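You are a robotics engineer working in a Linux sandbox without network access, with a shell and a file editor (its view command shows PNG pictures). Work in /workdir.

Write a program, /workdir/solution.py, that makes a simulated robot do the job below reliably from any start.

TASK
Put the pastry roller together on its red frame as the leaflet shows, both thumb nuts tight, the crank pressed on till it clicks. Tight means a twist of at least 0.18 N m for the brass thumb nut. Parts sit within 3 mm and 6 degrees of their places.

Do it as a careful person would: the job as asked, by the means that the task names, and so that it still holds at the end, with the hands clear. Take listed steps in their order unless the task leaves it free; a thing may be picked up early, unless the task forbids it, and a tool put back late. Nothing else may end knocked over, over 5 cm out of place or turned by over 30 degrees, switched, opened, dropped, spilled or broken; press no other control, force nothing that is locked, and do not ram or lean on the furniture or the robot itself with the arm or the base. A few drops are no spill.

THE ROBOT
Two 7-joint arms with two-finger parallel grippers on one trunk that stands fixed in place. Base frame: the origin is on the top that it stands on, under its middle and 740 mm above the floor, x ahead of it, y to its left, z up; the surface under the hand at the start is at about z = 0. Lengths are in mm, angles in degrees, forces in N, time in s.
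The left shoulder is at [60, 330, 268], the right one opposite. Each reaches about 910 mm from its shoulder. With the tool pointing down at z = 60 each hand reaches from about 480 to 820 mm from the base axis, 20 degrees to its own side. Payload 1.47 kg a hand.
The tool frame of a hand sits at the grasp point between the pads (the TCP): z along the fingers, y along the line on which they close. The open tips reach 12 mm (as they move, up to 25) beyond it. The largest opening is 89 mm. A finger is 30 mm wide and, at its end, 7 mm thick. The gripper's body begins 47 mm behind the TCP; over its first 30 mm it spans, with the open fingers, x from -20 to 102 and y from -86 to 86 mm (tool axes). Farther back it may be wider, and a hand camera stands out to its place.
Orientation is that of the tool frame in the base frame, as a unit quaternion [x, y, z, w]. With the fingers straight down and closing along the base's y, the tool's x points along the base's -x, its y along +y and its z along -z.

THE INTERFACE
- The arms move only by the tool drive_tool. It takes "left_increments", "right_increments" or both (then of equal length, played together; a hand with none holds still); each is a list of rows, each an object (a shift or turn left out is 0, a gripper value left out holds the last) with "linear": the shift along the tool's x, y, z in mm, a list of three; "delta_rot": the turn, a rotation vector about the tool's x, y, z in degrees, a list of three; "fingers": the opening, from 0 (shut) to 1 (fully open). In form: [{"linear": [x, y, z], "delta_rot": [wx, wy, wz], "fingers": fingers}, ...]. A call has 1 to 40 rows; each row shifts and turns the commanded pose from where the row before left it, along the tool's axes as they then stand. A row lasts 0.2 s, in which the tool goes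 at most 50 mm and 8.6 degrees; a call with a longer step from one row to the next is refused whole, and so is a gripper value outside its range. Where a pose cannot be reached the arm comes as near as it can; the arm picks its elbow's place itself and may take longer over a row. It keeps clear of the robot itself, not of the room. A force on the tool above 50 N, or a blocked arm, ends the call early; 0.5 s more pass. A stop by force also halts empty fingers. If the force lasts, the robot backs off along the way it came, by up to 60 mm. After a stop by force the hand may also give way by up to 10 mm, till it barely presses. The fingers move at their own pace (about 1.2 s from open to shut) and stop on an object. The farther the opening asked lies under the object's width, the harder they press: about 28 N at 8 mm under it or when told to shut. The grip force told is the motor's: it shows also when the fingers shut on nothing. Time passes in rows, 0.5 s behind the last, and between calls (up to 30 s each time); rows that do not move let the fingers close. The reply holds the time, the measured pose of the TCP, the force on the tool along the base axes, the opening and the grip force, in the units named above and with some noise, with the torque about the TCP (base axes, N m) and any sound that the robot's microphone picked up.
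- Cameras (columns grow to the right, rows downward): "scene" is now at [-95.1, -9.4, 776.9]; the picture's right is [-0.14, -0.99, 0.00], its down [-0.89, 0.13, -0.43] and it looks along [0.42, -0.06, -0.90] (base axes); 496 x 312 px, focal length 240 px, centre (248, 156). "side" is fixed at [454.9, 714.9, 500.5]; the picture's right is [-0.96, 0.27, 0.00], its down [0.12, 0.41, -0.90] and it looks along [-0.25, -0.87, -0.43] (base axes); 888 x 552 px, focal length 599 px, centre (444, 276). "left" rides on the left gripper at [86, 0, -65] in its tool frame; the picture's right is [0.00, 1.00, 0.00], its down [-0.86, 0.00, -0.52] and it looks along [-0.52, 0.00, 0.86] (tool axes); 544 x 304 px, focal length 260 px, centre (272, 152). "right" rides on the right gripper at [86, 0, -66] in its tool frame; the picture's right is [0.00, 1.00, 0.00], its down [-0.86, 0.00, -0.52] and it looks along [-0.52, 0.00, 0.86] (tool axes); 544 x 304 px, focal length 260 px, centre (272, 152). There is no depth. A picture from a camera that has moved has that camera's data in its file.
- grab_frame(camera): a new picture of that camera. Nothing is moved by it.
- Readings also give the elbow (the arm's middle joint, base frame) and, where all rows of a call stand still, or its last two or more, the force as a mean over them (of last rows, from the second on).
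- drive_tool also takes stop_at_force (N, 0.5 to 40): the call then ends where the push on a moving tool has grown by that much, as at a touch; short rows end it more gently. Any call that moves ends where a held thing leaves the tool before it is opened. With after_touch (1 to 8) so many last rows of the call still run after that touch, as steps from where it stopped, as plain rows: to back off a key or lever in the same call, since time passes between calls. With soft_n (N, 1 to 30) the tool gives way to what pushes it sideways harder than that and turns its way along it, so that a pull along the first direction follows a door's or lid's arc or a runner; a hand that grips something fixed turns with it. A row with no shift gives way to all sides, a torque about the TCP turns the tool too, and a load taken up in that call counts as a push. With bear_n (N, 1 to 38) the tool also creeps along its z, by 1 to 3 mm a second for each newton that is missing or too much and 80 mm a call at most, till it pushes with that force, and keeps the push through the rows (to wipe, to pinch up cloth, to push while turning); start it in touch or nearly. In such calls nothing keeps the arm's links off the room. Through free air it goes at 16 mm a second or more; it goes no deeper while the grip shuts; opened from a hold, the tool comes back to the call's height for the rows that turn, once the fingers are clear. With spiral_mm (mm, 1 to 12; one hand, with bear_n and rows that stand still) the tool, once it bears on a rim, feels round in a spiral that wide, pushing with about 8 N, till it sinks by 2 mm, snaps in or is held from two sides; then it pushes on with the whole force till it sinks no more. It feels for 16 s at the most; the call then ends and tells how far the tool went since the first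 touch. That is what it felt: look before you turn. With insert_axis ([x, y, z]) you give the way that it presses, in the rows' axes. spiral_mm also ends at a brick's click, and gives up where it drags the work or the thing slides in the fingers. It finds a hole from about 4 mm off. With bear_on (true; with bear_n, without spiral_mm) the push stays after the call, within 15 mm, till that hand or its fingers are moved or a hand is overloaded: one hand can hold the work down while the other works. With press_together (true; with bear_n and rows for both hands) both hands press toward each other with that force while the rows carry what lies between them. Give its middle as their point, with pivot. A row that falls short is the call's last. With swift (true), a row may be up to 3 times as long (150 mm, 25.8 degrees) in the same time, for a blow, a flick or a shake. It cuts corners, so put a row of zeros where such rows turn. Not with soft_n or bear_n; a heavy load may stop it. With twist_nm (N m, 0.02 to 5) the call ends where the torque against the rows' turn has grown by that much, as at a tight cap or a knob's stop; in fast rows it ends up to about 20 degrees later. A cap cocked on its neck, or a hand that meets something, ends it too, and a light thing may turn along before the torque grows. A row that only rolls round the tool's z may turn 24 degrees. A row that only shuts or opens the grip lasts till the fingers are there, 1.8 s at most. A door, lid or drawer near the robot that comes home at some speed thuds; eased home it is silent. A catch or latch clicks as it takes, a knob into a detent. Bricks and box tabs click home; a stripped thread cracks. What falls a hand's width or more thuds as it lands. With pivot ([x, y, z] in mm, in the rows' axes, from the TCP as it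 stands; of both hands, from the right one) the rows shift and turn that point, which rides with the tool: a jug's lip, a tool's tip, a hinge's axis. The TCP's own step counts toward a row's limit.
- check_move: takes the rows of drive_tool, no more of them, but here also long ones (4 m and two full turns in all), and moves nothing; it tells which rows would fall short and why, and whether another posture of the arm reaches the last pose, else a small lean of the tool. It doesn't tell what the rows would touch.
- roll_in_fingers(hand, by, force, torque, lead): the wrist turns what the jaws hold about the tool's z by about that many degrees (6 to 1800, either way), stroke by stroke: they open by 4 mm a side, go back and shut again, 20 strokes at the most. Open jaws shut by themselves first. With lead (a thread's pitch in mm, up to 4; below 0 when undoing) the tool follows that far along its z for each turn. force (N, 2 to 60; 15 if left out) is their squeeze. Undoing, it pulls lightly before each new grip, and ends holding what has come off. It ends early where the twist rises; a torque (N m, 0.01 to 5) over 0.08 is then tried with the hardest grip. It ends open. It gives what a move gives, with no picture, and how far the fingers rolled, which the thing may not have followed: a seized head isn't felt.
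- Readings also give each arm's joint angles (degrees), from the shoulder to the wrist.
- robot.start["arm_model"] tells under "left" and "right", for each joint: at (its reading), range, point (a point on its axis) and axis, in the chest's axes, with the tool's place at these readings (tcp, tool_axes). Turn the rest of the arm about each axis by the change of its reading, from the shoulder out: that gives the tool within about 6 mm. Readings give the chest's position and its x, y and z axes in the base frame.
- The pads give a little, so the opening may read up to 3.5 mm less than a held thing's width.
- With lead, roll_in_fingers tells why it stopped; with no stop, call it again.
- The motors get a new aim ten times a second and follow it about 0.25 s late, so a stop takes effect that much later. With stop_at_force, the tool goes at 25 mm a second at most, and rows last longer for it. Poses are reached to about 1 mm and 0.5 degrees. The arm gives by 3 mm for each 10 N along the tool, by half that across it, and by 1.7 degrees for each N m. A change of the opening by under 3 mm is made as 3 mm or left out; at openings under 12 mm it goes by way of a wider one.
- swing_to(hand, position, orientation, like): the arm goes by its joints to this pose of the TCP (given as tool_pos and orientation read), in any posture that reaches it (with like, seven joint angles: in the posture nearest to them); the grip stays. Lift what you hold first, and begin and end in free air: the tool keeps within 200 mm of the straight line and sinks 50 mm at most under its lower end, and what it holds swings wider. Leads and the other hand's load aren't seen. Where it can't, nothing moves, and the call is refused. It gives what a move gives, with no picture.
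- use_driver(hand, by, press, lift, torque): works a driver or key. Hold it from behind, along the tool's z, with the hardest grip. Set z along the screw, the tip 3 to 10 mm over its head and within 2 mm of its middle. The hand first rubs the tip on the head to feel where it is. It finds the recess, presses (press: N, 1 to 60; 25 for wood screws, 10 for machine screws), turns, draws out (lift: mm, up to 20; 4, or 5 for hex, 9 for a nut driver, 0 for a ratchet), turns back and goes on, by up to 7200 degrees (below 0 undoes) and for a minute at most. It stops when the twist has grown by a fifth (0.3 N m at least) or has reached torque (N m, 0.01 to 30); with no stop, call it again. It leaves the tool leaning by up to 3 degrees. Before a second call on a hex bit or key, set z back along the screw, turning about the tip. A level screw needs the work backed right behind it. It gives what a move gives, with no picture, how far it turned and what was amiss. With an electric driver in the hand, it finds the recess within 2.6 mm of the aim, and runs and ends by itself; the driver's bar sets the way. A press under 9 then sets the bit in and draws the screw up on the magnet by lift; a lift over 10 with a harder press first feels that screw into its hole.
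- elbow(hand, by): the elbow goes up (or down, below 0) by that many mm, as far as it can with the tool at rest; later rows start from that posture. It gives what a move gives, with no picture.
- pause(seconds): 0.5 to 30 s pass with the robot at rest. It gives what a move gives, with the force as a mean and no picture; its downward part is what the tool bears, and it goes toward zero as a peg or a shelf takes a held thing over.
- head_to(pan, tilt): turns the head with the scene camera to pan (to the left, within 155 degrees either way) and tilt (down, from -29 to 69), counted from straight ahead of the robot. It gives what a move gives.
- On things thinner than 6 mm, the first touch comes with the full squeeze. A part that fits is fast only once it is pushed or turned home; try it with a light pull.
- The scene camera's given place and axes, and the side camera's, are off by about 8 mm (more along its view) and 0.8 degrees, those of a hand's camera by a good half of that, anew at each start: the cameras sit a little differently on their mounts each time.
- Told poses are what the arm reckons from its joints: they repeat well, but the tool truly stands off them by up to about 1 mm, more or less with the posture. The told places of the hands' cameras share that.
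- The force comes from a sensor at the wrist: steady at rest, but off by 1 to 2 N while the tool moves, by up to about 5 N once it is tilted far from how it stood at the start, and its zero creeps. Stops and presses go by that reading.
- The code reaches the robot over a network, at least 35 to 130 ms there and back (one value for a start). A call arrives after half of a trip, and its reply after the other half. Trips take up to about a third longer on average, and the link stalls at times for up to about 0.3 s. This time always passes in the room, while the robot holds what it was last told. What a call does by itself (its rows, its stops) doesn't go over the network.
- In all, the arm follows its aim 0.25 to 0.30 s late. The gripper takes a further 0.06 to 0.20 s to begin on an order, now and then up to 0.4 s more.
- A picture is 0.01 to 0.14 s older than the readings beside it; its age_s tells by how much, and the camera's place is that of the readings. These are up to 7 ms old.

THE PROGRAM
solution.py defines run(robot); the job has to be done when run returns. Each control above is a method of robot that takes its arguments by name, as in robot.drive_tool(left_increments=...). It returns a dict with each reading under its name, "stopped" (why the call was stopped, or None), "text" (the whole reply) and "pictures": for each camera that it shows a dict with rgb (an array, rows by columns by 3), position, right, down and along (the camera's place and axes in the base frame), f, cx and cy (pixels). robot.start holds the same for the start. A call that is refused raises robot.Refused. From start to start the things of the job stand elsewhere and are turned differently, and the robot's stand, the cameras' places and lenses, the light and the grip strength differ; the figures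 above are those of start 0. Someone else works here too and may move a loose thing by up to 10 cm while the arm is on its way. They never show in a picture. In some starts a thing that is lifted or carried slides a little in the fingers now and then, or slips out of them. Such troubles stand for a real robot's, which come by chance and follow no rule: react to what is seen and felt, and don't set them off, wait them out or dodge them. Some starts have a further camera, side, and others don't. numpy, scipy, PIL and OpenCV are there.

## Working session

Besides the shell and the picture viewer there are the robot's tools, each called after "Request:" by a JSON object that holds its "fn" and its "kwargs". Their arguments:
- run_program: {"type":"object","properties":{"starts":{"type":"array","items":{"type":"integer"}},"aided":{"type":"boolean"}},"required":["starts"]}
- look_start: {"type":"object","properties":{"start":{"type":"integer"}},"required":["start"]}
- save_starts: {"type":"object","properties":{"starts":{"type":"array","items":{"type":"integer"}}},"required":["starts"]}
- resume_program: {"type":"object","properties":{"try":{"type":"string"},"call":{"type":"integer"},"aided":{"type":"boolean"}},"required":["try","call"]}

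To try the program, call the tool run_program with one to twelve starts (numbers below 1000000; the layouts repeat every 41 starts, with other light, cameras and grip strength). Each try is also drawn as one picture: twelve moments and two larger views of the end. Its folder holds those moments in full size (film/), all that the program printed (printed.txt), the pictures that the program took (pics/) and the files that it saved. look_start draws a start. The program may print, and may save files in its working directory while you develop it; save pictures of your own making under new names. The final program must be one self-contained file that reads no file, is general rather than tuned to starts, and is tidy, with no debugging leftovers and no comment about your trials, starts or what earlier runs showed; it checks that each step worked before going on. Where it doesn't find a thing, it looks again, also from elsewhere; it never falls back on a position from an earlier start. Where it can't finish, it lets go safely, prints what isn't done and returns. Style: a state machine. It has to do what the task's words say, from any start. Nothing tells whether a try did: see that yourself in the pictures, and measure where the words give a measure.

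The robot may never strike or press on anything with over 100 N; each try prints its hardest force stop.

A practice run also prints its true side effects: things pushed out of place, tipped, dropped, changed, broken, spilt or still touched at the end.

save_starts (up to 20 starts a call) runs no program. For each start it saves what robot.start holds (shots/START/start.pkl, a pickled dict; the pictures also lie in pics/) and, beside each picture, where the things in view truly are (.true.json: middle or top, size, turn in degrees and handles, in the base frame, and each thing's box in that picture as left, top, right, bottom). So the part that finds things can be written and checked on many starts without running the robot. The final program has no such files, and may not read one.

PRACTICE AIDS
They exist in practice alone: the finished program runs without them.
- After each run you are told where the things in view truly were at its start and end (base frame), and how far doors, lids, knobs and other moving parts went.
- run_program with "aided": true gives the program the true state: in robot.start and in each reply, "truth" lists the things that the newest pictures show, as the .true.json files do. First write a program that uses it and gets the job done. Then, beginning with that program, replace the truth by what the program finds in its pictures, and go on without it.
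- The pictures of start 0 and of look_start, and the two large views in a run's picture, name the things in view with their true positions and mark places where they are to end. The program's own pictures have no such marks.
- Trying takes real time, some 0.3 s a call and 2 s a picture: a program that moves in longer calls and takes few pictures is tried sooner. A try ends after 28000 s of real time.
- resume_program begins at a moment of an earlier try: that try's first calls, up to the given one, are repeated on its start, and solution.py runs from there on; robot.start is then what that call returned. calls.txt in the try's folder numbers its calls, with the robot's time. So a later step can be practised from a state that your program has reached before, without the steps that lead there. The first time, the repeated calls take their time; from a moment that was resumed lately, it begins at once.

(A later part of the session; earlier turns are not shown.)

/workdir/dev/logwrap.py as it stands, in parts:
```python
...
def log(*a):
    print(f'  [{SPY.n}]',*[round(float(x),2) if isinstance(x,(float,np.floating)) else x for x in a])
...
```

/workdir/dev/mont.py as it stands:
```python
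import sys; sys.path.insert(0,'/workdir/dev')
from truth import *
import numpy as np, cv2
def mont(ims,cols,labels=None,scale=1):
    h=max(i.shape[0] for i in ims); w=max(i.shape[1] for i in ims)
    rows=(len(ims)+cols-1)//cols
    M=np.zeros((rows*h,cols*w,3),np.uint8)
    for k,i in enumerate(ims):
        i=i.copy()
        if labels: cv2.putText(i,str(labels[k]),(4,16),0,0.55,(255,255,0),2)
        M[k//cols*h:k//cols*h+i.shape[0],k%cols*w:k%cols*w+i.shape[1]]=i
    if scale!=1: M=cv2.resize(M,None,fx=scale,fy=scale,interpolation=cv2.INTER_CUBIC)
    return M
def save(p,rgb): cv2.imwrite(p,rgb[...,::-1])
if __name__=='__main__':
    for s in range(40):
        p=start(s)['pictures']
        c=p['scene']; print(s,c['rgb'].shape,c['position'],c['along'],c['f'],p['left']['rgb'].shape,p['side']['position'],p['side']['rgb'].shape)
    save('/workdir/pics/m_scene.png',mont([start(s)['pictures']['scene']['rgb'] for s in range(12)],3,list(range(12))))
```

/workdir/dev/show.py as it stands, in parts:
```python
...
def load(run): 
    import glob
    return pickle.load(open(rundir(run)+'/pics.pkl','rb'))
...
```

```bash
cd /workdir; cat src/80_job.py
```

```text
# ---------------------------------------------------------------- the job

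SURVEY = (("left", 260), ("right", -240), ("right", -420), ("right", -600), ("left", 90), ("left", -80))
FLOORS = (130, 180, 225, 280, 340)
NEAR_BY = np.array([1.5, 1.5, 0.2, 0.0, 0.0, 0.4])
IN_NOTCHES = np.array([1.0, 2.0, 0.5, 0.0, 0.0, 0.0])
IN_PLACE = np.array([0.6, 0.6, 3.0, 1.0, 1.0, 1.0])
IN_HAND = np.array([1.5, 0.0, 1.5, 0.0, 2.0, 0.0])
GOOD_ENOUGH = 0.33
PATIENCE = 10
THREAD, LEAD, TIGHT = 7.3, 1.25, 0.26


def viewpoint(target, yaw, lean, distance):
    """The pose from which a hand camera looks at a spot; the lean is a rotation vector."""
    back = distance * np.array([0.34, 0, -0.94]) - CAMERA_IN_TOOL[:3, 3]
    return shift(*target) @ spin(lean) @ spin(Z * yaw) @ FINGERS_DOWN @ shift(*back)


def viewpoints(obstacles, arm, target, distance):
    """The easiest viewpoint on each side of a spot with its cost, the easiest first."""
    hinge = unit(np.cross(Z, target - arm.kinematics.shoulder))
    found = []
    for yaw in (90, 180, -90, 0):
        tools = [(abs(lean) / 12, viewpoint(target, yaw, lean * hinge, distance + abs(lean)))
                 for lean in (0, -15, 15, -30, 30, -42)]
        found.append(min(((obstacles.cost(arm, tool, 0) + extra, tool) for extra, tool in tools), key=first_of))
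    return sorted((option for option in found if option[0] < 12), key=first_of)


class Job:
    """The state machine.  Each state is a method that does its part and returns the next state."""

    def __init__(self, robot):
        self.arms = {hand: Arm(robot, hand) for hand in ("left", "right")}
        self.room, self.steps, self.views = Room(), leaflet_steps(), []
        self.arm = self.arms["left"]
        self.pick = self.hold = self.target = None
        self.parked, self.mistaken, self.last_seen = set(), [], None
        self.barred, self.setbacks = [], 0

    def run(self, state):
        while state is not None:
            checkpoint(self, state)  #dev
            try:
                state = state()
            except Trouble as trouble:
                print(f"{self.step.label}: {trouble}")
                self.setbacks += 1
                state = self.recover if self.setbacks < PATIENCE else self.give_up if state != self.give_up else None
        for step in self.steps[len(self.room.built):]:
            print(f"Not done: {step.label}")

    @property
    def step(self):
        return self.steps[min(len(self.room.built), len(self.steps) - 1)]

    @property
    def both(self):
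        """The arms, the working one first."""
        return sorted(self.arms.values(), key=lambda arm: arm is not self.arm)

    # ------------------------------------------------------------ moving and looking

    def way_to(self, arm, goal, *onward):
        """A way that rises as far as it must to keep clear of everything, or None."""
        obstacles, ways = self.room.obstacles(), []
        hand = hand_shape(round(max(arm.opening, 45)))

        def gap(tools):
            loads = [obstacles.load_clearance(self.step.kind, tool @ self.hold) for tool in tools if self.hold is not None]
            return min(loads + [obstacles.clearance(hand, tool) for tool in tools])

        def above(tool):
            tools = [raised(tool, height) for height in sorted({max(floor, tool[2, 3]) for floor in FLOORS})]
            return [tool for tool in tools if arm.kinematics.best(tool)[1] < math.inf]

        starts, ends = above(arm.aim) or [arm.aim], above(goal)
        for start, end in sorted(itertools.product(starts, ends), key=lambda pair: pair[0][2, 3] + pair[1][2, 3]):
            arc = arm.arc(start, end)
            ways.append((-min(gap([start] + arc), 22), [start] + arc + [goal]))
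            if sum(option[0] <= -22 for option in ways) == 3:
                break
        ways = [way for narrowness, way in sorted(ways, key=first_of) if narrowness < -4]
        return next((way for way in ways[:3:2] if arm.reaches(*way, *onward)), None)

    def travel(self, goal, *onward, opening=None):
        """Takes the working arm to a pose; False if there is no way there and onward."""
        way = self.way_to(self.arm, goal, *onward)
        log("travel", self.arm.hand, goal[:3, 3], way and round(way[0][2, 3]))  #dev
        if way is not None:
            self.parked.discard(self.arm)
            for leg in np.array_split(way, math.ceil(len(way) / 12)):
                self.arm.go(*leg, opening=opening, rest=2 * np.array_equal(leg[-1], goal))
                self.arm.raise_elbow()
        return way is not None

    def work_with(self, arm):
        """Parks the other arm at its side of the table."""
        for other in set(self.arms.values()) - self.parked - {arm}:
            self.arm = other
            left = flat(310, np.clip(self.room.frame[1, 3] + 660, 330, 600), 330, 180 + 30)
            if self.travel((left if other.hand == "left" else flat(300, -700, 330, 122)) @ FINGERS_DOWN):
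                self.parked.add(other)
        self.arm = arm

    def look(self):
        view = self.arm.look()
        if view.camera.calibrated:
            self.room.note_wood(view)
        return view

    def look_at(self, target, distance, count):
        """Views of a spot from so many sides, by the arm that has it easiest."""
        obstacles, views = self.room.obstacles(), []
        options = [(cost + 3 * (arm is not self.arm) + 9 * (not arm.camera.calibrated), arm, tool)
                   for arm in self.both for cost, tool in viewpoints(obstacles, arm, target, distance)]
        for _, arm, tool in sorted(options, key=first_of)[:count + 2]:
            if len(views) < count:
                self.work_with(arm)
                views += [self.look()] if self.travel(tool, opening=0) else []
        return views

    def add_things(self, kind, views, rests):
        """Notes things of a kind that show in the views, as far as they are still missing."""
        room = self.room
        missing = sum(step.kind is kind for step in self.steps[len(room.built):])
        missing -= sum(thing.kind is kind for thing in room.loose)
        for sighting in search(kind, views, rests, wanted=room.kit_test(), others=room.shapes()) if missing else ():
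            taken = [thing.spot for thing in room.loose] + self.mistaken
            log("sighting", kind.name, sighting.spot, yaw_of(sighting.place), sighting.merit)  #dev
            if missing and sighting.merit > GOOD_ENOUGH and all(norm(sighting.spot - spot) > 22 for spot in taken):
                room.loose.append(Thing(kind, sighting.place))
                missing -= 1

    def confirm(self, thing, views):
        """Fits a loose thing to new views; False if it isn't there."""
        sighting = Sighting(thing.kind, thing.place, views, others=self.room.shapes(), reaches=(6, 4, 2.5, 1.5))
        fit = sighting.fit  #dev
        log("confirm", thing.kind.name, sighting.spot, fit.moved, np.array([sighting.merit, fit.support, fit.detail, fit.seen, sighting.filled, sighting.apart]))  #dev
        if sighting.merit > GOOD_ENOUGH:
            thing.lies_at(sighting.place)
        return sighting.merit > GOOD_ENOUGH

    def lose(self, spot):
        """Notes that the part is no longer where it was, but somewhere near a spot."""
        self.last_seen, self.hold = spot * (1, 1, 0), None
        self.setbacks += 1

    def check_load(self):
        """Looks whether the part is still in the fingers and how it lies there; gives the view."""
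        arm, kind, width, view = self.arm, self.step.kind, self.pick.grip.width, self.look()
        pads, expected = arm.tool @ shift(z=tip_reach(width) - 6), arm.tool @ self.hold

        def tried(x, z, turn):
            guess = pads @ nudge((x, 0, z, 0, turn, 0)) @ inverse(pads) @ expected
            sighting = Sighting(kind, guess, [view], IN_HAND, pivot=pads, reaches=(6, 4, 2.5, 1.5, 1.5))
            return sighting.likeness - 0.1 * bool(x or z or turn), sighting

        likeness, sighting = tried(0, 0, 0)
        log("load", arm.opening, sighting.fit.moved, np.array([likeness, sighting.fit.support, sighting.fit.detail, sighting.filled]))  #dev
        if likeness < 0.62 and arm.holds(width):
            likeness, sighting = max([tried(0, 0, turn) for turn in (0, 10, -10, 22, -22, 36, -36, 52, -52, 70, -70, 88, -88)]
                                     + [tried(x, z, 0) for x in (-6, 0, 6) for z in (-6, 0, 6)], key=first_of)
            log("  slid", likeness, (inverse(pads) @ sighting.place @ inverse(expected) @ pads)[:3, 3], turn_of(inverse(expected) @ sighting.place))  #dev
        if not arm.holds(width):
            self.lose(carry(expected, kind.shape.middle))
            self.mistaken = []
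            raise Trouble("it slipped out of the fingers")
        if norm(carry(sighting.place, kind.shape.corners) - carry(expected, kind.shape.corners)).max() > 2.2:
            self.hold = inverse(arm.tool) @ sighting.place
        view.load = [(kind.shape, arm.tool @ self.hold)]
        return view

    def is_askew(self):
        """Whether the part lies so far off its planned grip that it can't be put on."""
        off = self.hold @ self.pick.grip.tool
        return norm(turn_of(off)) > 12 or norm(off[:3, 3]) > 9

    def goal(self, distance):
        """The tool's pose when the part is so far short of its place."""
        return self.target @ self.step.short_by(distance) @ inverse(self.hold)

    def shortfall(self):
        """How far the part in the fingers is short of its place."""
        return (inverse(self.target) @ (self.arm.tool @ self.hold - self.target @ self.step.place))[:3, 3] @ self.step.back

    def let_go(self):
        self.arm.grip(self.pick.grip.width + 7)
        self.arm.drive(rest=1)
        self.hold = self.target = None

    # ------------------------------------------------------------ states: getting to know the place

    def survey(self):
        """Looks over the table with both hand cameras and finds the frame."""
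        for hand, y in SURVEY:
            arm = self.arms[hand]
            arm.go(*arm.arc(arm.aim, viewpoint((320, y, 0), 90, -20 * X, 370)), opening=0, rest=1)
            self.views.append(arm.look())
            self.room.note_wood(self.views[-1])
        frames = search(FRAME, self.views, FRAME.rests)
        if not frames:
            raise Trouble("the red frame is not to be seen")
        self.room.frame = frames[0].place
        self.room.outline()
        return self.calibrate

    def calibrate(self):
        """Looks at the frame from three sides with each hand, which tells how the cameras truly sit."""
        room = self.room
        for arm in self.arms.values():
            self.work_with(arm)
            options = viewpoints(room.obstacles(), arm, carry(room.frame, (-15, 0, 40)), 285)[:3]
            for _, tool in sorted(options, key=lambda option: arm.kinematics.best(option[1])[0][6]):
                if self.travel(tool):
                    self.views.append(arm.look())
        sighting = calibrate(room.frame, showing(self.views, FRAME.shape, room.frame))
        log("frame", sighting.place[:3, 3], yaw_of(sighting.place), sighting.fit.support, *[arm.camera.error for arm in self.arms.values()])  #dev
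        if sighting.fit.support < 0.45:
            raise Trouble("the red frame can't be measured")
        room.frame = sighting.place
        room.bare[:] = False
        for view in self.views:
            room.note_wood(view)
        for kind in dict.fromkeys(step.kind for step in self.steps):
            self.add_things(kind, self.views, kind.rests[:1])
        room.outline()
        self.views = []
        return self.choose

    def find(self):
        """Looks for a missing part where it was last seen, then all round the frame."""
        kind, room, known = self.step.kind, self.room, len(self.room.loose)
        near = [self.last_seen] * (self.last_seen is not None)
        for target in near + [carry(room.frame, (x, y, 0)) for y in (0, -240, 240, -380, 380) for x in (-170, 90)]:
            self.add_things(kind, self.look_at(target, 300, 2), kind.rests)
            if len(room.loose) > known:
                self.last_seen = None
                return self.choose
        self.last_seen, self.mistaken = None, []
        self.setbacks += 3
        raise Trouble("it is not to be found")

    # ------------------------------------------------------------ states: fetching a part

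    def choose(self):
        """Chooses the part, the arm and the grip, and brings the hand over the part."""
        step, refused = self.step, []
        things = [thing for thing in self.room.loose if thing.kind is step.kind]
        if self.setbacks >= PATIENCE:
            raise Trouble("it has been tried too often")
        if self.last_seen is not None or not things:
            return self.find
        for pick in ranked_picks(self.room, self.both, step, things):
            if (pick.arm, pick.grip) not in self.barred and not any(pick.is_like(other) for other in refused):
                log("try", step.label, pick.direct, pick.arm.hand, pick.cost, pick.thing.spot, pick.tool[:3, 2], pick.opening)  #dev
                self.work_with(pick.arm)
                if self.travel(pick.tool @ shift(z=-105), pick.tool, opening=pick.opening):
                    self.pick = pick
                    return self.approach
                refused.append(pick)
        self.room.loose.remove(things[0])
        self.lose(things[0].spot)
        raise Trouble("no hand can get at it")

    def approach(self):
        """Makes sure that the part still lies there, and comes down round it."""
        arm, pick, thing = self.arm, self.pick, self.pick.thing
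        planned, views = pick.tool, []
        for distance in (None, 40):
            if distance:
                arm.go(pick.tool @ shift(z=-distance), rest=2)
            views.append(self.look())
            if not self.confirm(thing, views):
                self.room.loose.remove(thing)
                self.lose(thing.spot)
                arm.go(planned @ shift(z=-105))
                return self.choose
        if not (arm.step_to(pick.tool @ shift(z=-8), stride=5, stop_at_force=8)
                and arm.step_to(pick.tool, stride=3, stop_at_force=8)):
            raise Trouble("the fingers met something on the way down")
        log("at grasp", (inverse(pick.tool) @ arm.tool)[:3, 3], arm.force)  #dev
        return self.grasp

    def grasp(self):
        """Shuts the fingers, measures how the part lies in them and lifts it."""
        arm, pick, kind = self.arm, self.pick, self.step.kind
        arm.grip(0)
        arm.drive(rest=2)
        if not arm.holds(pick.grip.width) or arm.opening > pick.grip.width + 3:
            raise Trouble("the fingers did not close on it")
        lay, pinched = pick.thing.place @ pick.twin, arm.tool @ inverse(pick.grip.tool)
        expected = flat(*pinched[:2, 3], lay[2, 3], turn_of(pinched @ inverse(lay))[2]) @ pose(turn=lay[:3, :3])
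        fit = Fit(kind.shape, expected, [self.look()], (1.5, 1.5, 0.1, 0, 0, 0.7), reaches=(5, 3, 1.5, 1.5))
        log("gripped", arm.opening, arm.force, fit.moved, np.array([fit.support, fit.detail, fit.seen]))  #dev
        self.hold = inverse(arm.tool) @ fit.place
        self.room.loose.remove(pick.thing)
        aside = way_out(self.room.obstacles(), kind, fit.place, arm.tool, pick.grip.width)
        log("aside", aside)  #dev
        arm.go(shift(z=7) @ arm.aim, shift(*aside + 7 * Z) @ arm.aim, stride=7)
        arm.go(shift(z=45) @ arm.aim, stride=20, rest=1)
        self.check_load()
        return self.offer if pick.direct and not self.is_askew() else self.set_down

    def set_down(self):
        """Puts the part on a free spot of the table."""
        arm, step, planned = self.arm, self.step, self.hold
        self.setbacks += 1
        for place in itertools.islice(stopovers(self.room, self.both, step, planned, self.pick.grip.width), 12):
            tool = place @ inverse(planned)
            if self.travel(shift(z=65) @ tool, tool):
                self.check_load()
                swung = norm(turn_of(inverse(planned) @ self.hold)) > 12
                if swung and self.setbacks < PATIENCE - 3:
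                    return self.set_down
                if arm.drive(shift(z=12) @ tool, stride=5, stop_at_force=5):
                    arm.step_to(shift(z=-2) @ tool, stride=2, stop_at_force=5)
                log("set down", (arm.tool - tool)[:3, 3], arm.force)  #dev
                self.let_go()
                if swung or step.kind.rest_of(self.pick.thing.place)[0] or step.kind.rest_of(place)[0]:
                    self.last_seen = place[:3, 3] * (1, 1, 0)
                else:
                    self.room.loose.append(Thing(step.kind, place))
                arm.go(arm.aim @ shift(z=-50), stride=20)
                return self.choose
        raise Trouble("there is no free spot for it")

    # ------------------------------------------------------------ states: putting a part on

    def offer(self):
        """Brings the part in front of its place and measures the frame from there."""
        arm, step, frame = self.arm, self.step, self.room.frame
        if not self.travel(*(frame @ step.short_by(distance) @ inverse(self.hold) for distance in (step.entry + 45, step.release))):
            self.barred.append((arm, self.pick.grip))
            raise Trouble("the arm can't reach its place")
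        views = [self.check_load()]
        if self.is_askew():
            return self.set_down
        self.target = frame
        arm.step_to(self.goal(step.entry + 14), stride=15)
        views.append(self.check_load())
        others = self.room.shapes()[1:]
        guide, place, slack = (FRAME_PINS, frame, NEAR_BY) if step.kind is not CRANK else (*others.pop(2), IN_NOTCHES)
        fit = Fit(guide, place, views, slack, frame @ shift(*step.place[:3, 3]), others + [(FRAME_BODY, frame)], (6, 4, 2.5, 1.5))
        log("target", fit.moved, np.array([fit.support, fit.seen]))  #dev
        if fit.support > 0.3:
            self.target = fit.place @ inverse(place) @ frame
        for distance in (8, 3):
            arm.step_to(self.goal(step.entry + distance), stride=3)
            log("aim", (arm.tool - self.goal(step.entry + distance))[:3, 3], turn_of(arm.tool @ inverse(self.goal(0))))  #dev
        return {NUT: self.screw, CRANK: self.press}.get(step.kind, self.lower)

    def sink(self, end):
        """Moves the part on till it is so far short of its place; False if it meets something."""
        mouth = self.step.entry - 22
        for distance, stride in ((max(mouth, end), 2), (min(end + 6, mouth), 5), (end, 2)):
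            if end <= distance < self.shortfall() - 1:
                free = self.arm.step_to(self.goal(distance), stride=stride, stop_at_force=6)
                log("sink", self.shortfall(), (self.arm.tool - self.goal(self.shortfall()))[:2, 3], self.arm.force, self.arm.torque, free)  #dev
                if not free:
                    return False
        return True

    def push(self, force, **options):
        """Presses the part toward its place."""
        arm = self.arm
        axis = -self.step.back @ (inverse(self.target) @ arm.aim)[:3, :3]
        arm.drive(rest=8, bear_n=force, insert_axis=axis.tolist(), **options)
        arm.aim = pose(arm.tool[:3, 3], arm.aim[:3, :3])

    def feel(self, force=5):
        """Feels round for the holes; True if the part went on."""
        arm, before = self.arm, self.shortfall()
        jam = arm.tool[:3, 3]  #dev
        self.push(force, spiral_mm=3)
        self.target = shift(*(arm.tool - self.goal(self.shortfall()))[:3, 3]) @ self.target
        log("feel", self.shortfall(), arm.tool[:3, 3] - jam, arm.stopped)  #dev
        return self.shortfall() < before - 1.5

    def lower(self):
        """Lowers the part over its posts or into its notches."""
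        step = self.step
        while not self.sink(step.release or -1.5) and self.shortfall() > step.release + 2:
            if not self.feel():
                raise Trouble("it does not go on")
        self.let_go()
        return self.inspect

    def screw(self):
        """Sets the nut on its stud and turns it till it is tight."""
        arm, step = self.arm, self.step
        while not self.sink(-1.5) and self.shortfall() > THREAD + 2:
            if not self.feel():
                raise Trouble("it does not go on")
        centred = self.target @ step.short_by(self.shortfall()) @ self.pick.grip.tool
        self.let_go()
        arm.step_to(centred, stride=2)
        return self.tighten

    def tighten(self):
        """Turns the nut down till it takes the torque."""
        arm = self.arm
        for _ in range(5):
            arm.raise_elbow()
            arm.call("roll_in_fingers", by=750, lead=LEAD, torque=TIGHT)
            log("rolled", arm.tool[:3, 3], arm.force, arm.torque, arm.joints)  #dev
            if "torque asked for" in (arm.stopped or ""):
                return self.inspect
        raise Trouble("it does not get tight")

    def press(self):
        """Slides the crank onto its stub and presses till it clicks."""
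        arm = self.arm
        self.sink(2)
        self.push(10)
        log("pushed", self.shortfall(), arm.force)  #dev
        if self.shortfall() > 5 and not self.feel(10):
            raise Trouble("it does not go on")
        for force in (17, 23, 28, 33):
            if not arm.heard_click:
                self.push(force)
                log("pushed", self.shortfall(), arm.force, arm.opening)  #dev
        if not arm.heard_click:
            raise Trouble("it does not click")
        self.let_go()
        return self.inspect

    def inspect(self):
        """Backs off and looks whether the part sits in its place."""
        arm, step, room = self.arm, self.step, self.room
        arm.go(arm.aim @ shift(z=-50), stride=12)
        arm.go(raised(arm.aim, STUD_Z + 45), opening=self.pick.grip.width + 30, rest=1)
        place, views = room.frame @ step.seat, [self.look()]
        for more in (0, 2):
            views = self.look_at(place[:3, 3], 230, more) if more else views
            fit = Fit(step.kind.shape, place, views, IN_PLACE, others=room.shapes())
            log("inspect", fit.moved, np.array([fit.support, fit.detail, fit.seen]))  #dev
            if fit.support > 0.6 and norm(fit.moved[:3]) < 3.5:
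                room.built.append((step.kind, place))
                self.barred, self.mistaken, self.setbacks = [], [], 0
                return self.choose if len(room.built) < len(self.steps) else self.withdraw
        self.lose(place[:3, 3])
        raise Trouble("it is not in its place")

    # ------------------------------------------------------------ states: troubles and the end

    def back_off(self):
        """Draws the hand out of where it is, the way it came."""
        arm = self.arm
        if self.hold is None:
            if arm.squeeze > 5 and arm.opening > 1 and self.pick:
                arm.grip(max(self.pick.opening, arm.opening + 7))
            away = arm.aim @ shift(z=-60)
        elif self.target is not None:
            away = self.goal(self.step.entry + 30)
        else:
            away = shift(z=40) @ arm.aim
        self.target = None
        if arm.aim[2, 3] < 260:
            arm.drive(away, stride=5, stop_at_force=25)
        arm.raise_elbow()

    def recover(self):
        """Frees the hand and takes up the step anew."""
        self.back_off()
        if self.room.frame is None or self.views:
            self.views = []
            return self.survey
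        if self.hold is not None:
            self.check_load()
        return self.choose if self.hold is None else self.set_down

    def give_up(self):
        """Lets go safely."""
        self.back_off()
        if self.hold is not None:
            self.set_down()
        return self.withdraw if self.room.frame is not None else None

    def withdraw(self):
        """Takes the hands clear of the work."""
        self.work_with(None)
        return None


def run(robot):
    job = Job(robot)
    job.run(job.survey)
```

```bash
cd /workdir; cat dev/logwrap.py dev/build.py dev/lab.py dev/tr.py dev/v.py dev/ed.py; python3 dev/tr.py 026
```

```text
import sys as _sys, pickle as _pickle, time as _time, traceback as _tb, os as _os
_shots=[]; _calls=[]; _t0=_time.time(); RESUME=None; SPY=None; _base=0
class _Spy:
    def __init__(s,robot): s._r=robot; s.start=robot.start; s.Refused=robot.Refused; s.n=0; s.last=dict(robot.start)
    def __getattr__(s,name):
        f=getattr(s._r,name)
        def g(**kw):
            t=_time.time(); rep=f(**kw); s.n+=1
            rd={k:v for k,v in rep.items() if k!='pictures'}
            if 'left_tool_pos' in rep: s.last=rd
            _calls.append((s.n,name,kw,rd,_time.time()-t))
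            if name=='grab_frame': _shots.append((s.n,kw['camera'],rep['pictures'][kw['camera']],{**{k:v for k,v in s.last.items() if k!='pictures'},'truth':rep.get('truth')}))
            if name=='check_move':
                if 'every row' not in rep['text']: print(f'  [{s.n}] check:',rep['text'][:200].replace('\n',' '))
            elif name!='grab_frame':
                for l in rep['text'].split('\n'):
                    if not l.startswith(('clock','left_','right_','chest','head','left joints allow','right joints allow','stops so far','truth')): print(f'  [{s.n}] TEXT',l[:260])
            return rep
        return g
def log(*a):
    print(f'  [{SPY.n}]',*[round(float(x),2) if isinstance(x,(float,np.floating)) else x for x in a])
def _fixed():
    g=globals(); return {k:v for k,v in g.items() if isinstance(v,(Kind,Shape)) or (isinstance(v,type) and v.__module__==Job.__module__)}
def checkpoint(job,state):
    print(f'[{SPY.n}] t={SPY.last["clock"]:.0f} == {state.__name__} ({job.step.label})')
    ids={id(v):k for k,v in _fixed().items()}; ids[id(SPY)]='SPY'; ids[id(job.steps)]='STEPS'
    for k in _fixed().values():
        if isinstance(k,Kind): ids.setdefault(id(k.shape),('shape',[n for n,v in _fixed().items() if v is k][0]))
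    class P(_pickle.Pickler):
        def persistent_id(s,o): return ids.get(id(o))
    _os.makedirs('cp',exist_ok=True)
    if not job.views or state.__name__!='calibrate': P(open(f'cp/{SPY.n:04d}_{state.__name__}.pkl','wb')).dump(job)
def restore(path,spy=None):
    class U(_pickle.Unpickler):
        def persistent_load(s,k): return spy if k=='SPY' else leaflet_steps() if k=='STEPS' else globals()[k[1]].shape if isinstance(k,tuple) else globals()[k]
    return U(open(path,'rb')).load()
def main(robot):
    if RESUME:
        old=restore(RESUME,robot); n,name=_os.path.basename(RESUME)[:-4].split('_',1); robot.n=int(n)
        job=old
        for k,v in FRESH().items(): job.__dict__.setdefault(k,v)
        EXPERIMENT(job,name)
    else:
        job=Job(robot); job.run(job.survey)
def FRESH(): return {}
def EXPERIMENT(job,name): job.run(getattr(job,name))
def run(robot):
    global SPY
    out=_sys.stdout; _sys.stdout=open('out.txt','w',buffering=1); SPY=_Spy(robot)
    np.set_printoptions(precision=2,suppress=True,linewidth=200)
    try: main(SPY)
    except Exception: _tb.print_exc(file=_sys.stdout)
    finally:
        print('clock',SPY.last['clock'],'real',round(_time.time()-_t0),'cpu',round(_time.process_time()))
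        _sys.stdout.close(); _sys.stdout=out
        _pickle.dump(_shots,open('pics.pkl','wb')); _pickle.dump(_calls,open('log.pkl','wb'))
        print(''.join(open('out.txt').readlines()[-3:])[-300:])
import glob,sys,re
def source(upto='99',dev=True):
    s=''.join(open(f).read() for f in sorted(glob.glob('/workdir/src/*.py')) if f.split('/')[-1][:2]<=upto)
    return s if dev else ''.join(l for l in s.splitlines(True) if not l.rstrip().endswith('#dev'))
if __name__=='__main__':
    # build.py final | dev [resume-checkpoint] [extra files]
    if sys.argv[1]=='final': s=source(dev=False)
    else:
        s=source()+'\n'+open('/workdir/dev/logwrap.py').read()
        for f in sys.argv[2:]: s+='\n'+(f'RESUME={f!r}\n' if f.endswith('.pkl') else open(f).read())
    open('/workdir/solution.py','w').write(s.rstrip()+'\n')
    compile(s,'solution.py','exec')
import sys,time; sys.path.insert(0,'/workdir/dev')
from show import *
import build
exec(compile(build.source('89')+open('/workdir/dev/logwrap.py').read(),'SRC','exec'))
np.set_printoptions(precision=2,suppress=True,linewidth=170)
def views_of(run,cams=None):
    cams=cams or {'left':Camera(),'right':Camera()}; out=[]
    for n,h,p,rd in load(run):
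        tool=pose(rd[h+'_tool_pos'],Rotation.from_quat(rd[h+'_orientation']).as_matrix())
        v=View(p,cams[h],tool,rd[h+'_grip_width']); v.n=n; v.hand=h; out.append(v)
    return out,cams
def classmap(v):
    im=np.zeros(v.size+(3,),np.uint8)+np.uint8((255,0,255))
    for k,c in dict(wood=(150,110,70),red=(255,0,0),blue=(0,0,255),dark=(0,0,0),pale=(230,230,230),gold=(255,255,0)).items(): im[v.colours[k]]=c
    f=v.fingers(1)&~v.fingers(-1); im[f]=(0,255,0)
    return im
def overlay(fit,size=420,pad=14):
    ims=[]
    for e in fit.edges:
        if len(e.pixels)<5: continue
        lo=np.maximum(e.pixels.min(0)-pad,0).astype(int); hi=(e.pixels.max(0)+pad).astype(int); sc=size/max(hi-lo)
        im=cv2.resize(e.view.rgb[lo[1]:hi[1],lo[0]:hi[0]],None,fx=sc,fy=sc,interpolation=cv2.INTER_CUBIC)
        for p,o,d,c in zip(e.pixels,e.outline,e.offsets,e.contrast):
            good=abs(d)<0.9 and c>0.3
            cv2.circle(im,tuple(np.round(((p-lo+.5)*sc-.5)*16).astype(int)),18,((0,255,0) if o else (0,255,255)) if good else (255,0,255),-1,cv2.LINE_AA,4)
        ims.append(im)
    return ims
import sys,glob,re
# troubles and slides of a batch
for d in sorted(glob.glob(f'/workdir/runs/{sys.argv[1]}_*'),key=lambda s:int(s.split('start')[1])):
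    L=open(d+'/out.txt').read().splitlines(); last=0; out=[]; nd=[l for l in L if l.startswith('Not done')]
    for l in L:
        m=re.match(r'\s*\[(\d+)\]',l)
        if m: last=m.group(1)
        if l.startswith('Not done'): continue
        if not m and not l.startswith('clock'): out.append(f'[{last}] '+l[:130])
        elif 'TEXT' in l and re.search('leant|heard|limit|blocked|touch(ed|es)',l) and 'heard: snap' not in l: out.append(l.strip()[:130])
    print(d.split('/')[-1],L[-1][:30],'NOT DONE from '+nd[0][10:] if nd else 'done','relays',sum('== set_down' in l for l in L),'feels',sum(' feel ' in l for l in L),'finds',sum('== find' in l for l in L))
    for o in out[:int(sys.argv[2]) if len(sys.argv)>2 else 14]: print('    ',o)
import sys; sys.path.insert(0,'/workdir/dev')
from show import *
run=sys.argv[1]; P=load(run)
sel=range(len(P)) if len(sys.argv)<3 or sys.argv[2]=='all' else [k for k in range(len(P)) if P[k][0] in eval(sys.argv[2])]
cols=int(sys.argv[3]) if len(sys.argv)>3 else 3
sc=float(sys.argv[4]) if len(sys.argv)>4 else 1.0
save('/workdir/pics/a.png',mont([P[k][2]['rgb'] for k in sel],cols,[f'{P[k][0]} {P[k][1]}' for k in sel],sc))
def edit(p,pairs):
    p='/workdir/src/'+p; s=open(p).read()
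    for a,b in pairs:
        if isinstance(a,tuple):
            i=s.index(a[0]); j=s.index(a[1],i) if a[1] else len(s); s=s[:i]+b+s[j:]
        else:
            assert s.count(a)==1,(a,s.count(a)); s=s.replace(a,b)
    open(p,'w').write(s)
026_start1 clock 1103.2 real 1348 cpu 37 done relays 2 feels 3 finds 3
     [413] TEXT heard: thud
     [413] right thumb nut: the left arm: stopped in row 7 (left hand): the held thing left the tool; the commanded pose is now the measured 
     [415] right thumb nut: it slipped out of the fingers
     [430] right thumb nut: the fingers did not close on it
     [489] chute: the left arm: stopped in row 4 (left hand): the held thing left the tool; the commanded pose is now the measured one
     [491] chute: it slipped out of the fingers
026_start2 clock 1075.9 real 1303 cpu 28 done relays 3 feels 2 finds 0
     [362] left thumb nut: the fingers met something on the way down
     [369] left thumb nut: the fingers met something on the way down
     [376] left thumb nut: the fingers met something on the way down
     [383] left thumb nut: the fingers met something on the way down
026_start3 clock 257.4 real 337 cpu 6 NOT DONE from lower left block relays 2 feels 2 finds 3
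     [30] TEXT the left forearm leant on something, up to 24 N
     [30] TEXT stopped in row 9 (left hand): the arm was blocked; the commanded pose is now the measured one
     [30] lower left block: the left arm: stopped in row 9 (left hand): the arm was blocked; the commanded pose is now the measured one
     [32] TEXT the left forearm leant on something, up to 60 N
     [32] TEXT stopped in row 11 (left hand): the arm was blocked (forearm on something outside); the commanded pose is now the measure
     [32] lower left block: the left arm: stopped in row 11 (left hand): the arm was blocked (forearm on something outside); the commanded p
     [82] lower left block: it does not go on
     [105] lower left block: the right arm: stopped in row 4 (right hand): the held thing left the tool; the commanded pose is now the measur
     [107] lower left block: it slipped out of the fingers
     [139] lower left block: it does not go on
     [150] lower left block: it has been tried too often
026_start4 clock 1014.2 real 1203 cpu 28 done relays 2 feels 2 finds 1
     [100] wooden roller: no hand can get at it
026_start5 clock 464.3 real 565 cpu 20 NOT DONE from upper right block relays 0 feels 1 finds 6
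     [90] lower right block: the left arm: stopped in row 4 (left hand): the held thing left the tool; the commanded pose is now the measure
     [92] lower right block: it slipped out of the fingers
     [174] left spacer: the fingers did not close on it
     [274] upper right block: no hand can get at it
     [285] upper right block: no hand can get at it
     [294] upper right block: no hand can get at it
     [303] upper right block: no hand can get at it
     [312] upper right block: no hand can get at it
026_start6 clock 1066.3 real 1349 cpu 23 done relays 1 feels 3 finds 1
     [358] left thumb nut: the fingers did not close on it
026_start7 clock 518.4 real 623 cpu 20 NOT DONE from wooden roller relays 1 feels 1 finds 3
     [195] wooden roller: it is not to be found
     [291] wooden roller: it is not to be found
     [337] wooden roller: it does not go on
     [348] wooden roller: it has been tried too often
026_start8 clock 1077.3 real 1224 cpu 34 done relays 3 feels 2 finds 2
     [348] left thumb nut: the fingers did not close on it
     [463] TEXT heard: thud
     [463] chute: the right arm: stopped in row 9 (right hand): the held thing left the tool; the commanded pose is now the measured one
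     [465] chute: it slipped out of the fingers
```

```bash
cd /workdir; head -60 runs/026_start3/out.txt | cut -c1-220; python3 - <<'E'
import pickle,numpy as np
np.set_printoptions(precision=0,suppress=True,linewidth=200)
L=pickle.load(open('/workdir/runs/026_start3/log.pkl','rb'))
for n,name,kw,rd,t in L[:36]:
    if 'left_tool_pos' in rd and ('left_increments' in kw or kw.get('hand')=='left'):
        print(n,name,len(kw.get('left_increments',[])),np.array(rd['left_tool_pos']),np.array(rd['left_joint angles']),np.array(rd['left_elbow']))
E
```

```text
[0] t=0 == survey (lower left block)
[12] t=18 == calibrate (lower left block)
  [13] travel right [ 300. -700.  330.] 278
  [15] travel left [ 286.84 -314.96  246.69] 278
  [18] TEXT left hand out of reach, approached as far as the arm can: row 1
  [20] travel left [ 302.29 -330.01  251.92] 247
  [24] travel left [ 318.1  -314.61  249.55] 252
  [28] travel left [310. 330. 330.] 250
  [30] TEXT the left forearm leant on something, up to 24 N
  [30] TEXT stopped in row 9 (left hand): the arm was blocked; the commanded pose is now the measured one
lower left block: the left arm: stopped in row 9 (left hand): the arm was blocked; the commanded pose is now the measured one
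[30] t=45 == recover (lower left block)
  [31] TEXT left hand out of reach, approached as far as the arm can: row 1
[31] t=46 == survey (lower left block)
  [32] TEXT the left forearm leant on something, up to 60 N
  [32] TEXT hardest press of base, trunk or arm so far: 60 N
  [32] TEXT stopped in row 11 (left hand): the arm was blocked (forearm on something outside); the commanded pose is now the measured one
lower left block: the left arm: stopped in row 11 (left hand): the arm was blocked (forearm on something outside); the commanded pose is now the measured one
[32] t=50 == recover (lower left block)
  [33] TEXT left hand out of reach, approached as far as the arm can: row 1
  [33] TEXT hardest press of base, trunk or arm so far: 60 N
[33] t=52 == choose (lower left block)
[33] t=52 == find (lower left block)
  [34] travel left [ 425.93 -315.5   218.97] 301
  [35] TEXT hardest press of base, trunk or arm so far: 60 N
  [36] TEXT hardest press of base, trunk or arm so far: 60 N
  [38] travel left [ 446.85 -294.91  217.12] 219
  [39] TEXT hardest press of base, trunk or arm so far: 60 N
  [40] TEXT hardest press of base, trunk or arm so far: 60 N
  [41] TEXT hardest press of base, trunk or arm so far: 60 N
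  [42] TEXT left hand out of reach, approached as far as the arm can: row 1
  [42] TEXT hardest press of base, trunk or arm so far: 60 N
  [43] sighting bearing block [ 435.05 -288.62   15.08] 153.32 0.78
[43] t=69 == choose (lower left block)
  [43] try lower left block True right 1.03 [ 435.05 -288.62   15.  ] [-0. -0. -1.] 32
  [44] travel left [310. 330. 330.] 218
  [45] TEXT hardest press of base, trunk or arm so far: 60 N
  [46] TEXT hardest press of base, trunk or arm so far: 60 N
  [47] TEXT left hand out of reach, approached as far as the arm can: row 1
  [47] TEXT hardest press of base, trunk or arm so far: 60 N
  [48] travel right [ 435.05 -288.62  148.  ] 330
  [49] TEXT hardest press of base, trunk or arm so far: 60 N
  [50] TEXT hardest press of base, trunk or arm so far: 60 N
[50] t=84 == approach (lower left block)
  [51] confirm bearing block [ 433.82 -283.22   15.  ] [-1.23  5.4   0.   -0.    0.   -3.76] [0.03 0.27 0.09 1.   0.06 0.69]
  [52] TEXT hardest press of base, trunk or arm so far: 60 N
[52] t=85 == choose (lower left block)
[52] t=85 == find (lower left block)
  [53] travel right [ 450.75 -288.62  216.  ] 148
  [54] TEXT hardest press of base, trunk or arm so far: 60 N
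  [56] travel right [ 435.05 -304.32  216.  ] 216
  [57] TEXT hardest press of base, trunk or arm so far: 60 N
  [58] TEXT hardest press of base, trunk or arm so far: 60 N
  [59] sighting bearing block [ 426.38 -297.39   14.96] 157.42 0.65
  [59] sighting bearing block [ 350.74 -112.16   14.97] 177.52 0.64
  [59] sighting bearing block [216.41 -36.82  14.99] 149.06 0.61
  [59] sighting bearing block [ 241.98 -210.21   14.99] -156.25 0.56
  [59] sighting bearing block [ 38.51 -17.84   7.75] 41.95 0.28
[59] t=93 == choose (lower left block)
  [59] try lower left block True right 1.04 [ 350.74 -112.16   15.  ] [ 0.  0. -1.] 32
1 drive_tool 13 [320. 319. 278.] [  7. -44. -17. 146.   8.  79. -96.] [-106.  366.  513.]
9 drive_tool 6 [320. 149. 279.] [ 19. -40.   3. 146.  22.  68. -76.] [-82. 375. 526.]
11 drive_tool 6 [320. -21. 278.] [ 25. -20.  20. 132.  26.  55. -58.] [  3. 337. 560.]
16 drive_tool 7 [ 330. -166.  262.] [ 33.   7.  26. 108.  11.  51. -83.] [118. 265. 553.]
17 drive_tool 9 [ 287. -314.  247.] [ 51.  34.  28.  76. -19.  60. -99.] [168. 158. 486.]
18 elbow 0 [ 287. -314.  247.] [  59.   32.   17.   76.  -11.   58. -104.] [149. 153. 490.]
21 drive_tool 7 [ 297. -322.  249.] [ 65.  34.   7.  71.  -5.  61. -62.] [141. 139. 481.]
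22 drive_tool 9 [ 303. -331.  252.] [ 70.  36.   0.  67.  -1.  62. -20.] [134. 127. 473.]
25 drive_tool 7 [ 311. -322.  251.] [73. 35. -6. 70.  4. 61. 22.] [126. 130. 478.]
26 drive_tool 9 [ 318. -315.  250.] [ 79.  35. -16.  71.  10.  61.  63.] [115. 128. 480.]
29 drive_tool 17 [379.  62. 291.] [ 66. -20. -25. 127.  -5.  64.  60.] [ 58. 390. 559.]
30 drive_tool 11 [338. 303. 326.] [ 45. -47. -26. 135. -18.  87.  54.] [-53. 475. 502.]
31 elbow 0 [338. 303. 326.] [ 27. -42. -15. 136.  -9.  84.  44.] [-77. 415. 518.]
32 drive_tool 20 [321. 312. 301.] [ 39. -50. -29. 140. -13.  85. -10.] [-76. 471. 492.]
33 elbow 0 [321. 312. 301.] [ 11. -43. -10. 140.   2.  83. -27.] [-96. 369. 519.]
35 drive_tool 11 [426.  43. 258.] [ 37.  -7.   1. 122.   0.  58. -69.] [ 71. 320. 565.]
36 drive_tool 12 [ 426. -315.  219.] [  52.   49.   17.   52.  -15.   65. -114.] [204. 119. 421.]
```

```bash
cd /workdir; ls runs/026_start3 runs/026_start3/film | head -40; cat dev/show.py; cat dev/t_plan.py; ls shots | tr '\n' ' '
```

```text
runs/026_start3:
calls.txt
cp
film
film.png
log.pkl
out.txt
pics
pics.pkl
printed.txt
solution.py

runs/026_start3/film:
00_0s.png
01_21s.png
02_37s.png
03_50s.png
04_74s.png
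05_91s.png
06_110s.png
07_140s.png
08_165s.png
09_185s.png
10_231s.png
11_257s.png
import sys,pickle; sys.path.insert(0,'/workdir/dev')
from mont import *
def load(run): 
    import glob
    return pickle.load(open(rundir(run)+'/pics.pkl','rb'))
def rundir(run):
    import glob,os
    return f'/workdir/runs/{run}' if os.path.isdir(f'/workdir/runs/{run}') else glob.glob(f'/workdir/runs/{run}*')[0]
def crop(im,x0,y0,w,h,s,g=1.0):
    c=im[y0:y0+h,x0:x0+w]
    c=(255*(c/255.)**g).astype(np.uint8)
    return cv2.resize(c,None,fx=s,fy=s,interpolation=cv2.INTER_CUBIC)
exec(open('/workdir/dev/lab.py').read())
NAMES={'bearing block':BLOCK,'roller spacer':SPACER,'wooden drive roller':DRIVE_ROLLER,'white top roller':TOP_ROLLER,'roller bridge':BRIDGE,'brass thumb nut':NUT,'feed chute':CHUTE,'roller crank':CRANK}
def true_place(t):
    k=NAMES[t['name']]; yaw=t['yaw']+{BLOCK:90,SPACER:90,DRIVE_ROLLER:0,TOP_ROLLER:0,BRIDGE:90,NUT:0,CHUTE:90,CRANK:0}[k]
    P=flat(0,0,0,yaw)@k.rests[0]; P[:2,3]+=(np.array(t['centre'])-carry(P,k.shape.middle))[:2]
    return k,P
class FakeRobot:
    def __init__(s,n): s.start=dict(start(n)); s.start.setdefault('stopped',None); s.start.setdefault('text','')
def fake(s):
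    r=FakeRobot(s); arms=[Arm(r,'left'),Arm(r,'right')]
    room=Room(); T=things(s)
    lf=[t for t in T if t['name']=='pastry roller leaflet']
    if lf: fx,fy=lf[0]['centre'][0]-279,lf[0]['centre'][1]; fx=290 if fx<315 else 340
    else: fx,fy={3:(340,-360),5:(290,-130),29:(340,-290)}[s]
    w=[t for t in T if t['name']=='wooden drive roller'][0]
    ly=fy; fy=w['centre'][1]+147
    room.frame=flat(fx,fy,0,0)
    room.loose=[Thing(*true_place(t)) for t in T if t['name'] in NAMES]
    x,y=CELLS[...,0],CELLS[...,1]
    room.bare=(y>fy-390)&(x<fx+375)&~((abs(y-ly)<215)&(x>fx+180))&~((y>fy+420)&(x>fx+170))&(STANDS.distance(CELLS)>3)
    room.outline()
    return room,arms,w['centre'][1]-fy
if __name__=='__main__':
  for s in eval(sys.argv[1]):
    room,arms,dy=fake(s); t0=time.time(); line=''
    for step in leaflet_steps():
        ths=[t for t in room.loose if t.kind is step.kind]
        if not ths: line+=' ?'; continue
        p=next(ranked_picks(room,arms[::-1],step,ths),None)
        if p is None: line+=f' {step.kind.name[:2]}XXXX{ths[0].spot[:2].round()}'; p=Pick(arms[0],ths[0],0,0,0,0)
        elif p.direct: line+=f' {step.kind.name[:2]}{p.arm.hand[0].upper()}{p.cost:.0f}'*int(p.cost>6 or p.arm.hand=='left')
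        else:
            room.loose.remove(p.thing)
            so=next(stopovers(room,sorted(arms,key=lambda a:a is not p.arm),step,inverse(p.grip.tool),p.grip.width),None)
            ok=so is not None and any(q.cost<DETOUR for q in direct_picks(room,arms,step,Thing(step.kind,so)))
            room.loose.append(p.thing)
            line+=f' {step.kind.name[:2]}~{p.arm.hand[0].upper()}{p.cost-DETOUR:.0f}/{np.degrees(np.arccos(-p.tool[2,2])):.0f}w{p.grip.width:.0f}'+('' if ok else 'NOSTOP' if so is None else 'UNHANDY')
        room.loose.remove(p.thing); room.built.append((step.kind,room.frame@step.place))
    print(s,room.frame[:2,3],'%.0f %.0fs'%(dy,time.time()-t0),line,flush=True)
0 1 10 11 12 13 14 15 16 17 18 19 2 20 21 22 23 24 25 26 27 28 29 3 30 31 32 33 34 35 36 37 38 39 4 5 6 7 8 9 
```

View /workdir/runs/026_start3/film/03_50s.png

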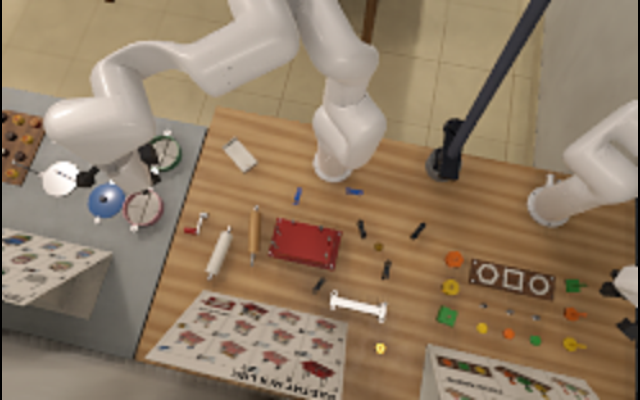

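```bash
cd /workdir; python3 dev/v.py 026_start3 "range(0,30)" 3 1.0; ls shots/3 shots/3/pics
```

```text
shots/3:
pics
start.pkl

shots/3/pics:
000_left.json
000_left.png
000_left.true.json
000_right.json
000_right.png
000_right.true.json
000_scene.json
000_scene.png
000_scene.true.json
000_side.json
000_side.png
000_side.true.json
```

```bash
cd /workdir; python3 - <<'E'
import sys; sys.path.insert(0,'dev')
from show import *
ims=[cv2.cvtColor(cv2.imread(f),cv2.COLOR_BGR2RGB) for f in ['shots/3/pics/000_scene.png','shots/3/pics/000_side.png','runs/026_start3/film/02_37s.png','runs/026_start3/film/00_0s.png']]
ims=[cv2.resize(i,(800,500)) for i in ims]
save('pics/a.png',mont(ims,2,['a','b','c','d'],1.0))
E
cat shots/3/pics/000_scene.json; cat shots/3/pics/000_side.json
```

```text
{"position": [472.6, -275.5, 1108.2], "right": [-0.212, 0.9773, 0.0], "down": [0.9391, 0.2037, -0.2766], "along": [-0.2703, -0.0586, -0.961], "f": 293.9, "cx": 248.0, "cy": 156.0, "age_s": 0.104}{"position": [40.2, -1218.9, 582.1], "right": [0.9875, -0.1579, 0.0], "down": [-0.0736, -0.4602, -0.8848], "along": [0.1397, 0.8737, -0.466], "f": 678.7, "cx": 444.0, "cy": 276.0, "age_s": 0.112}
```

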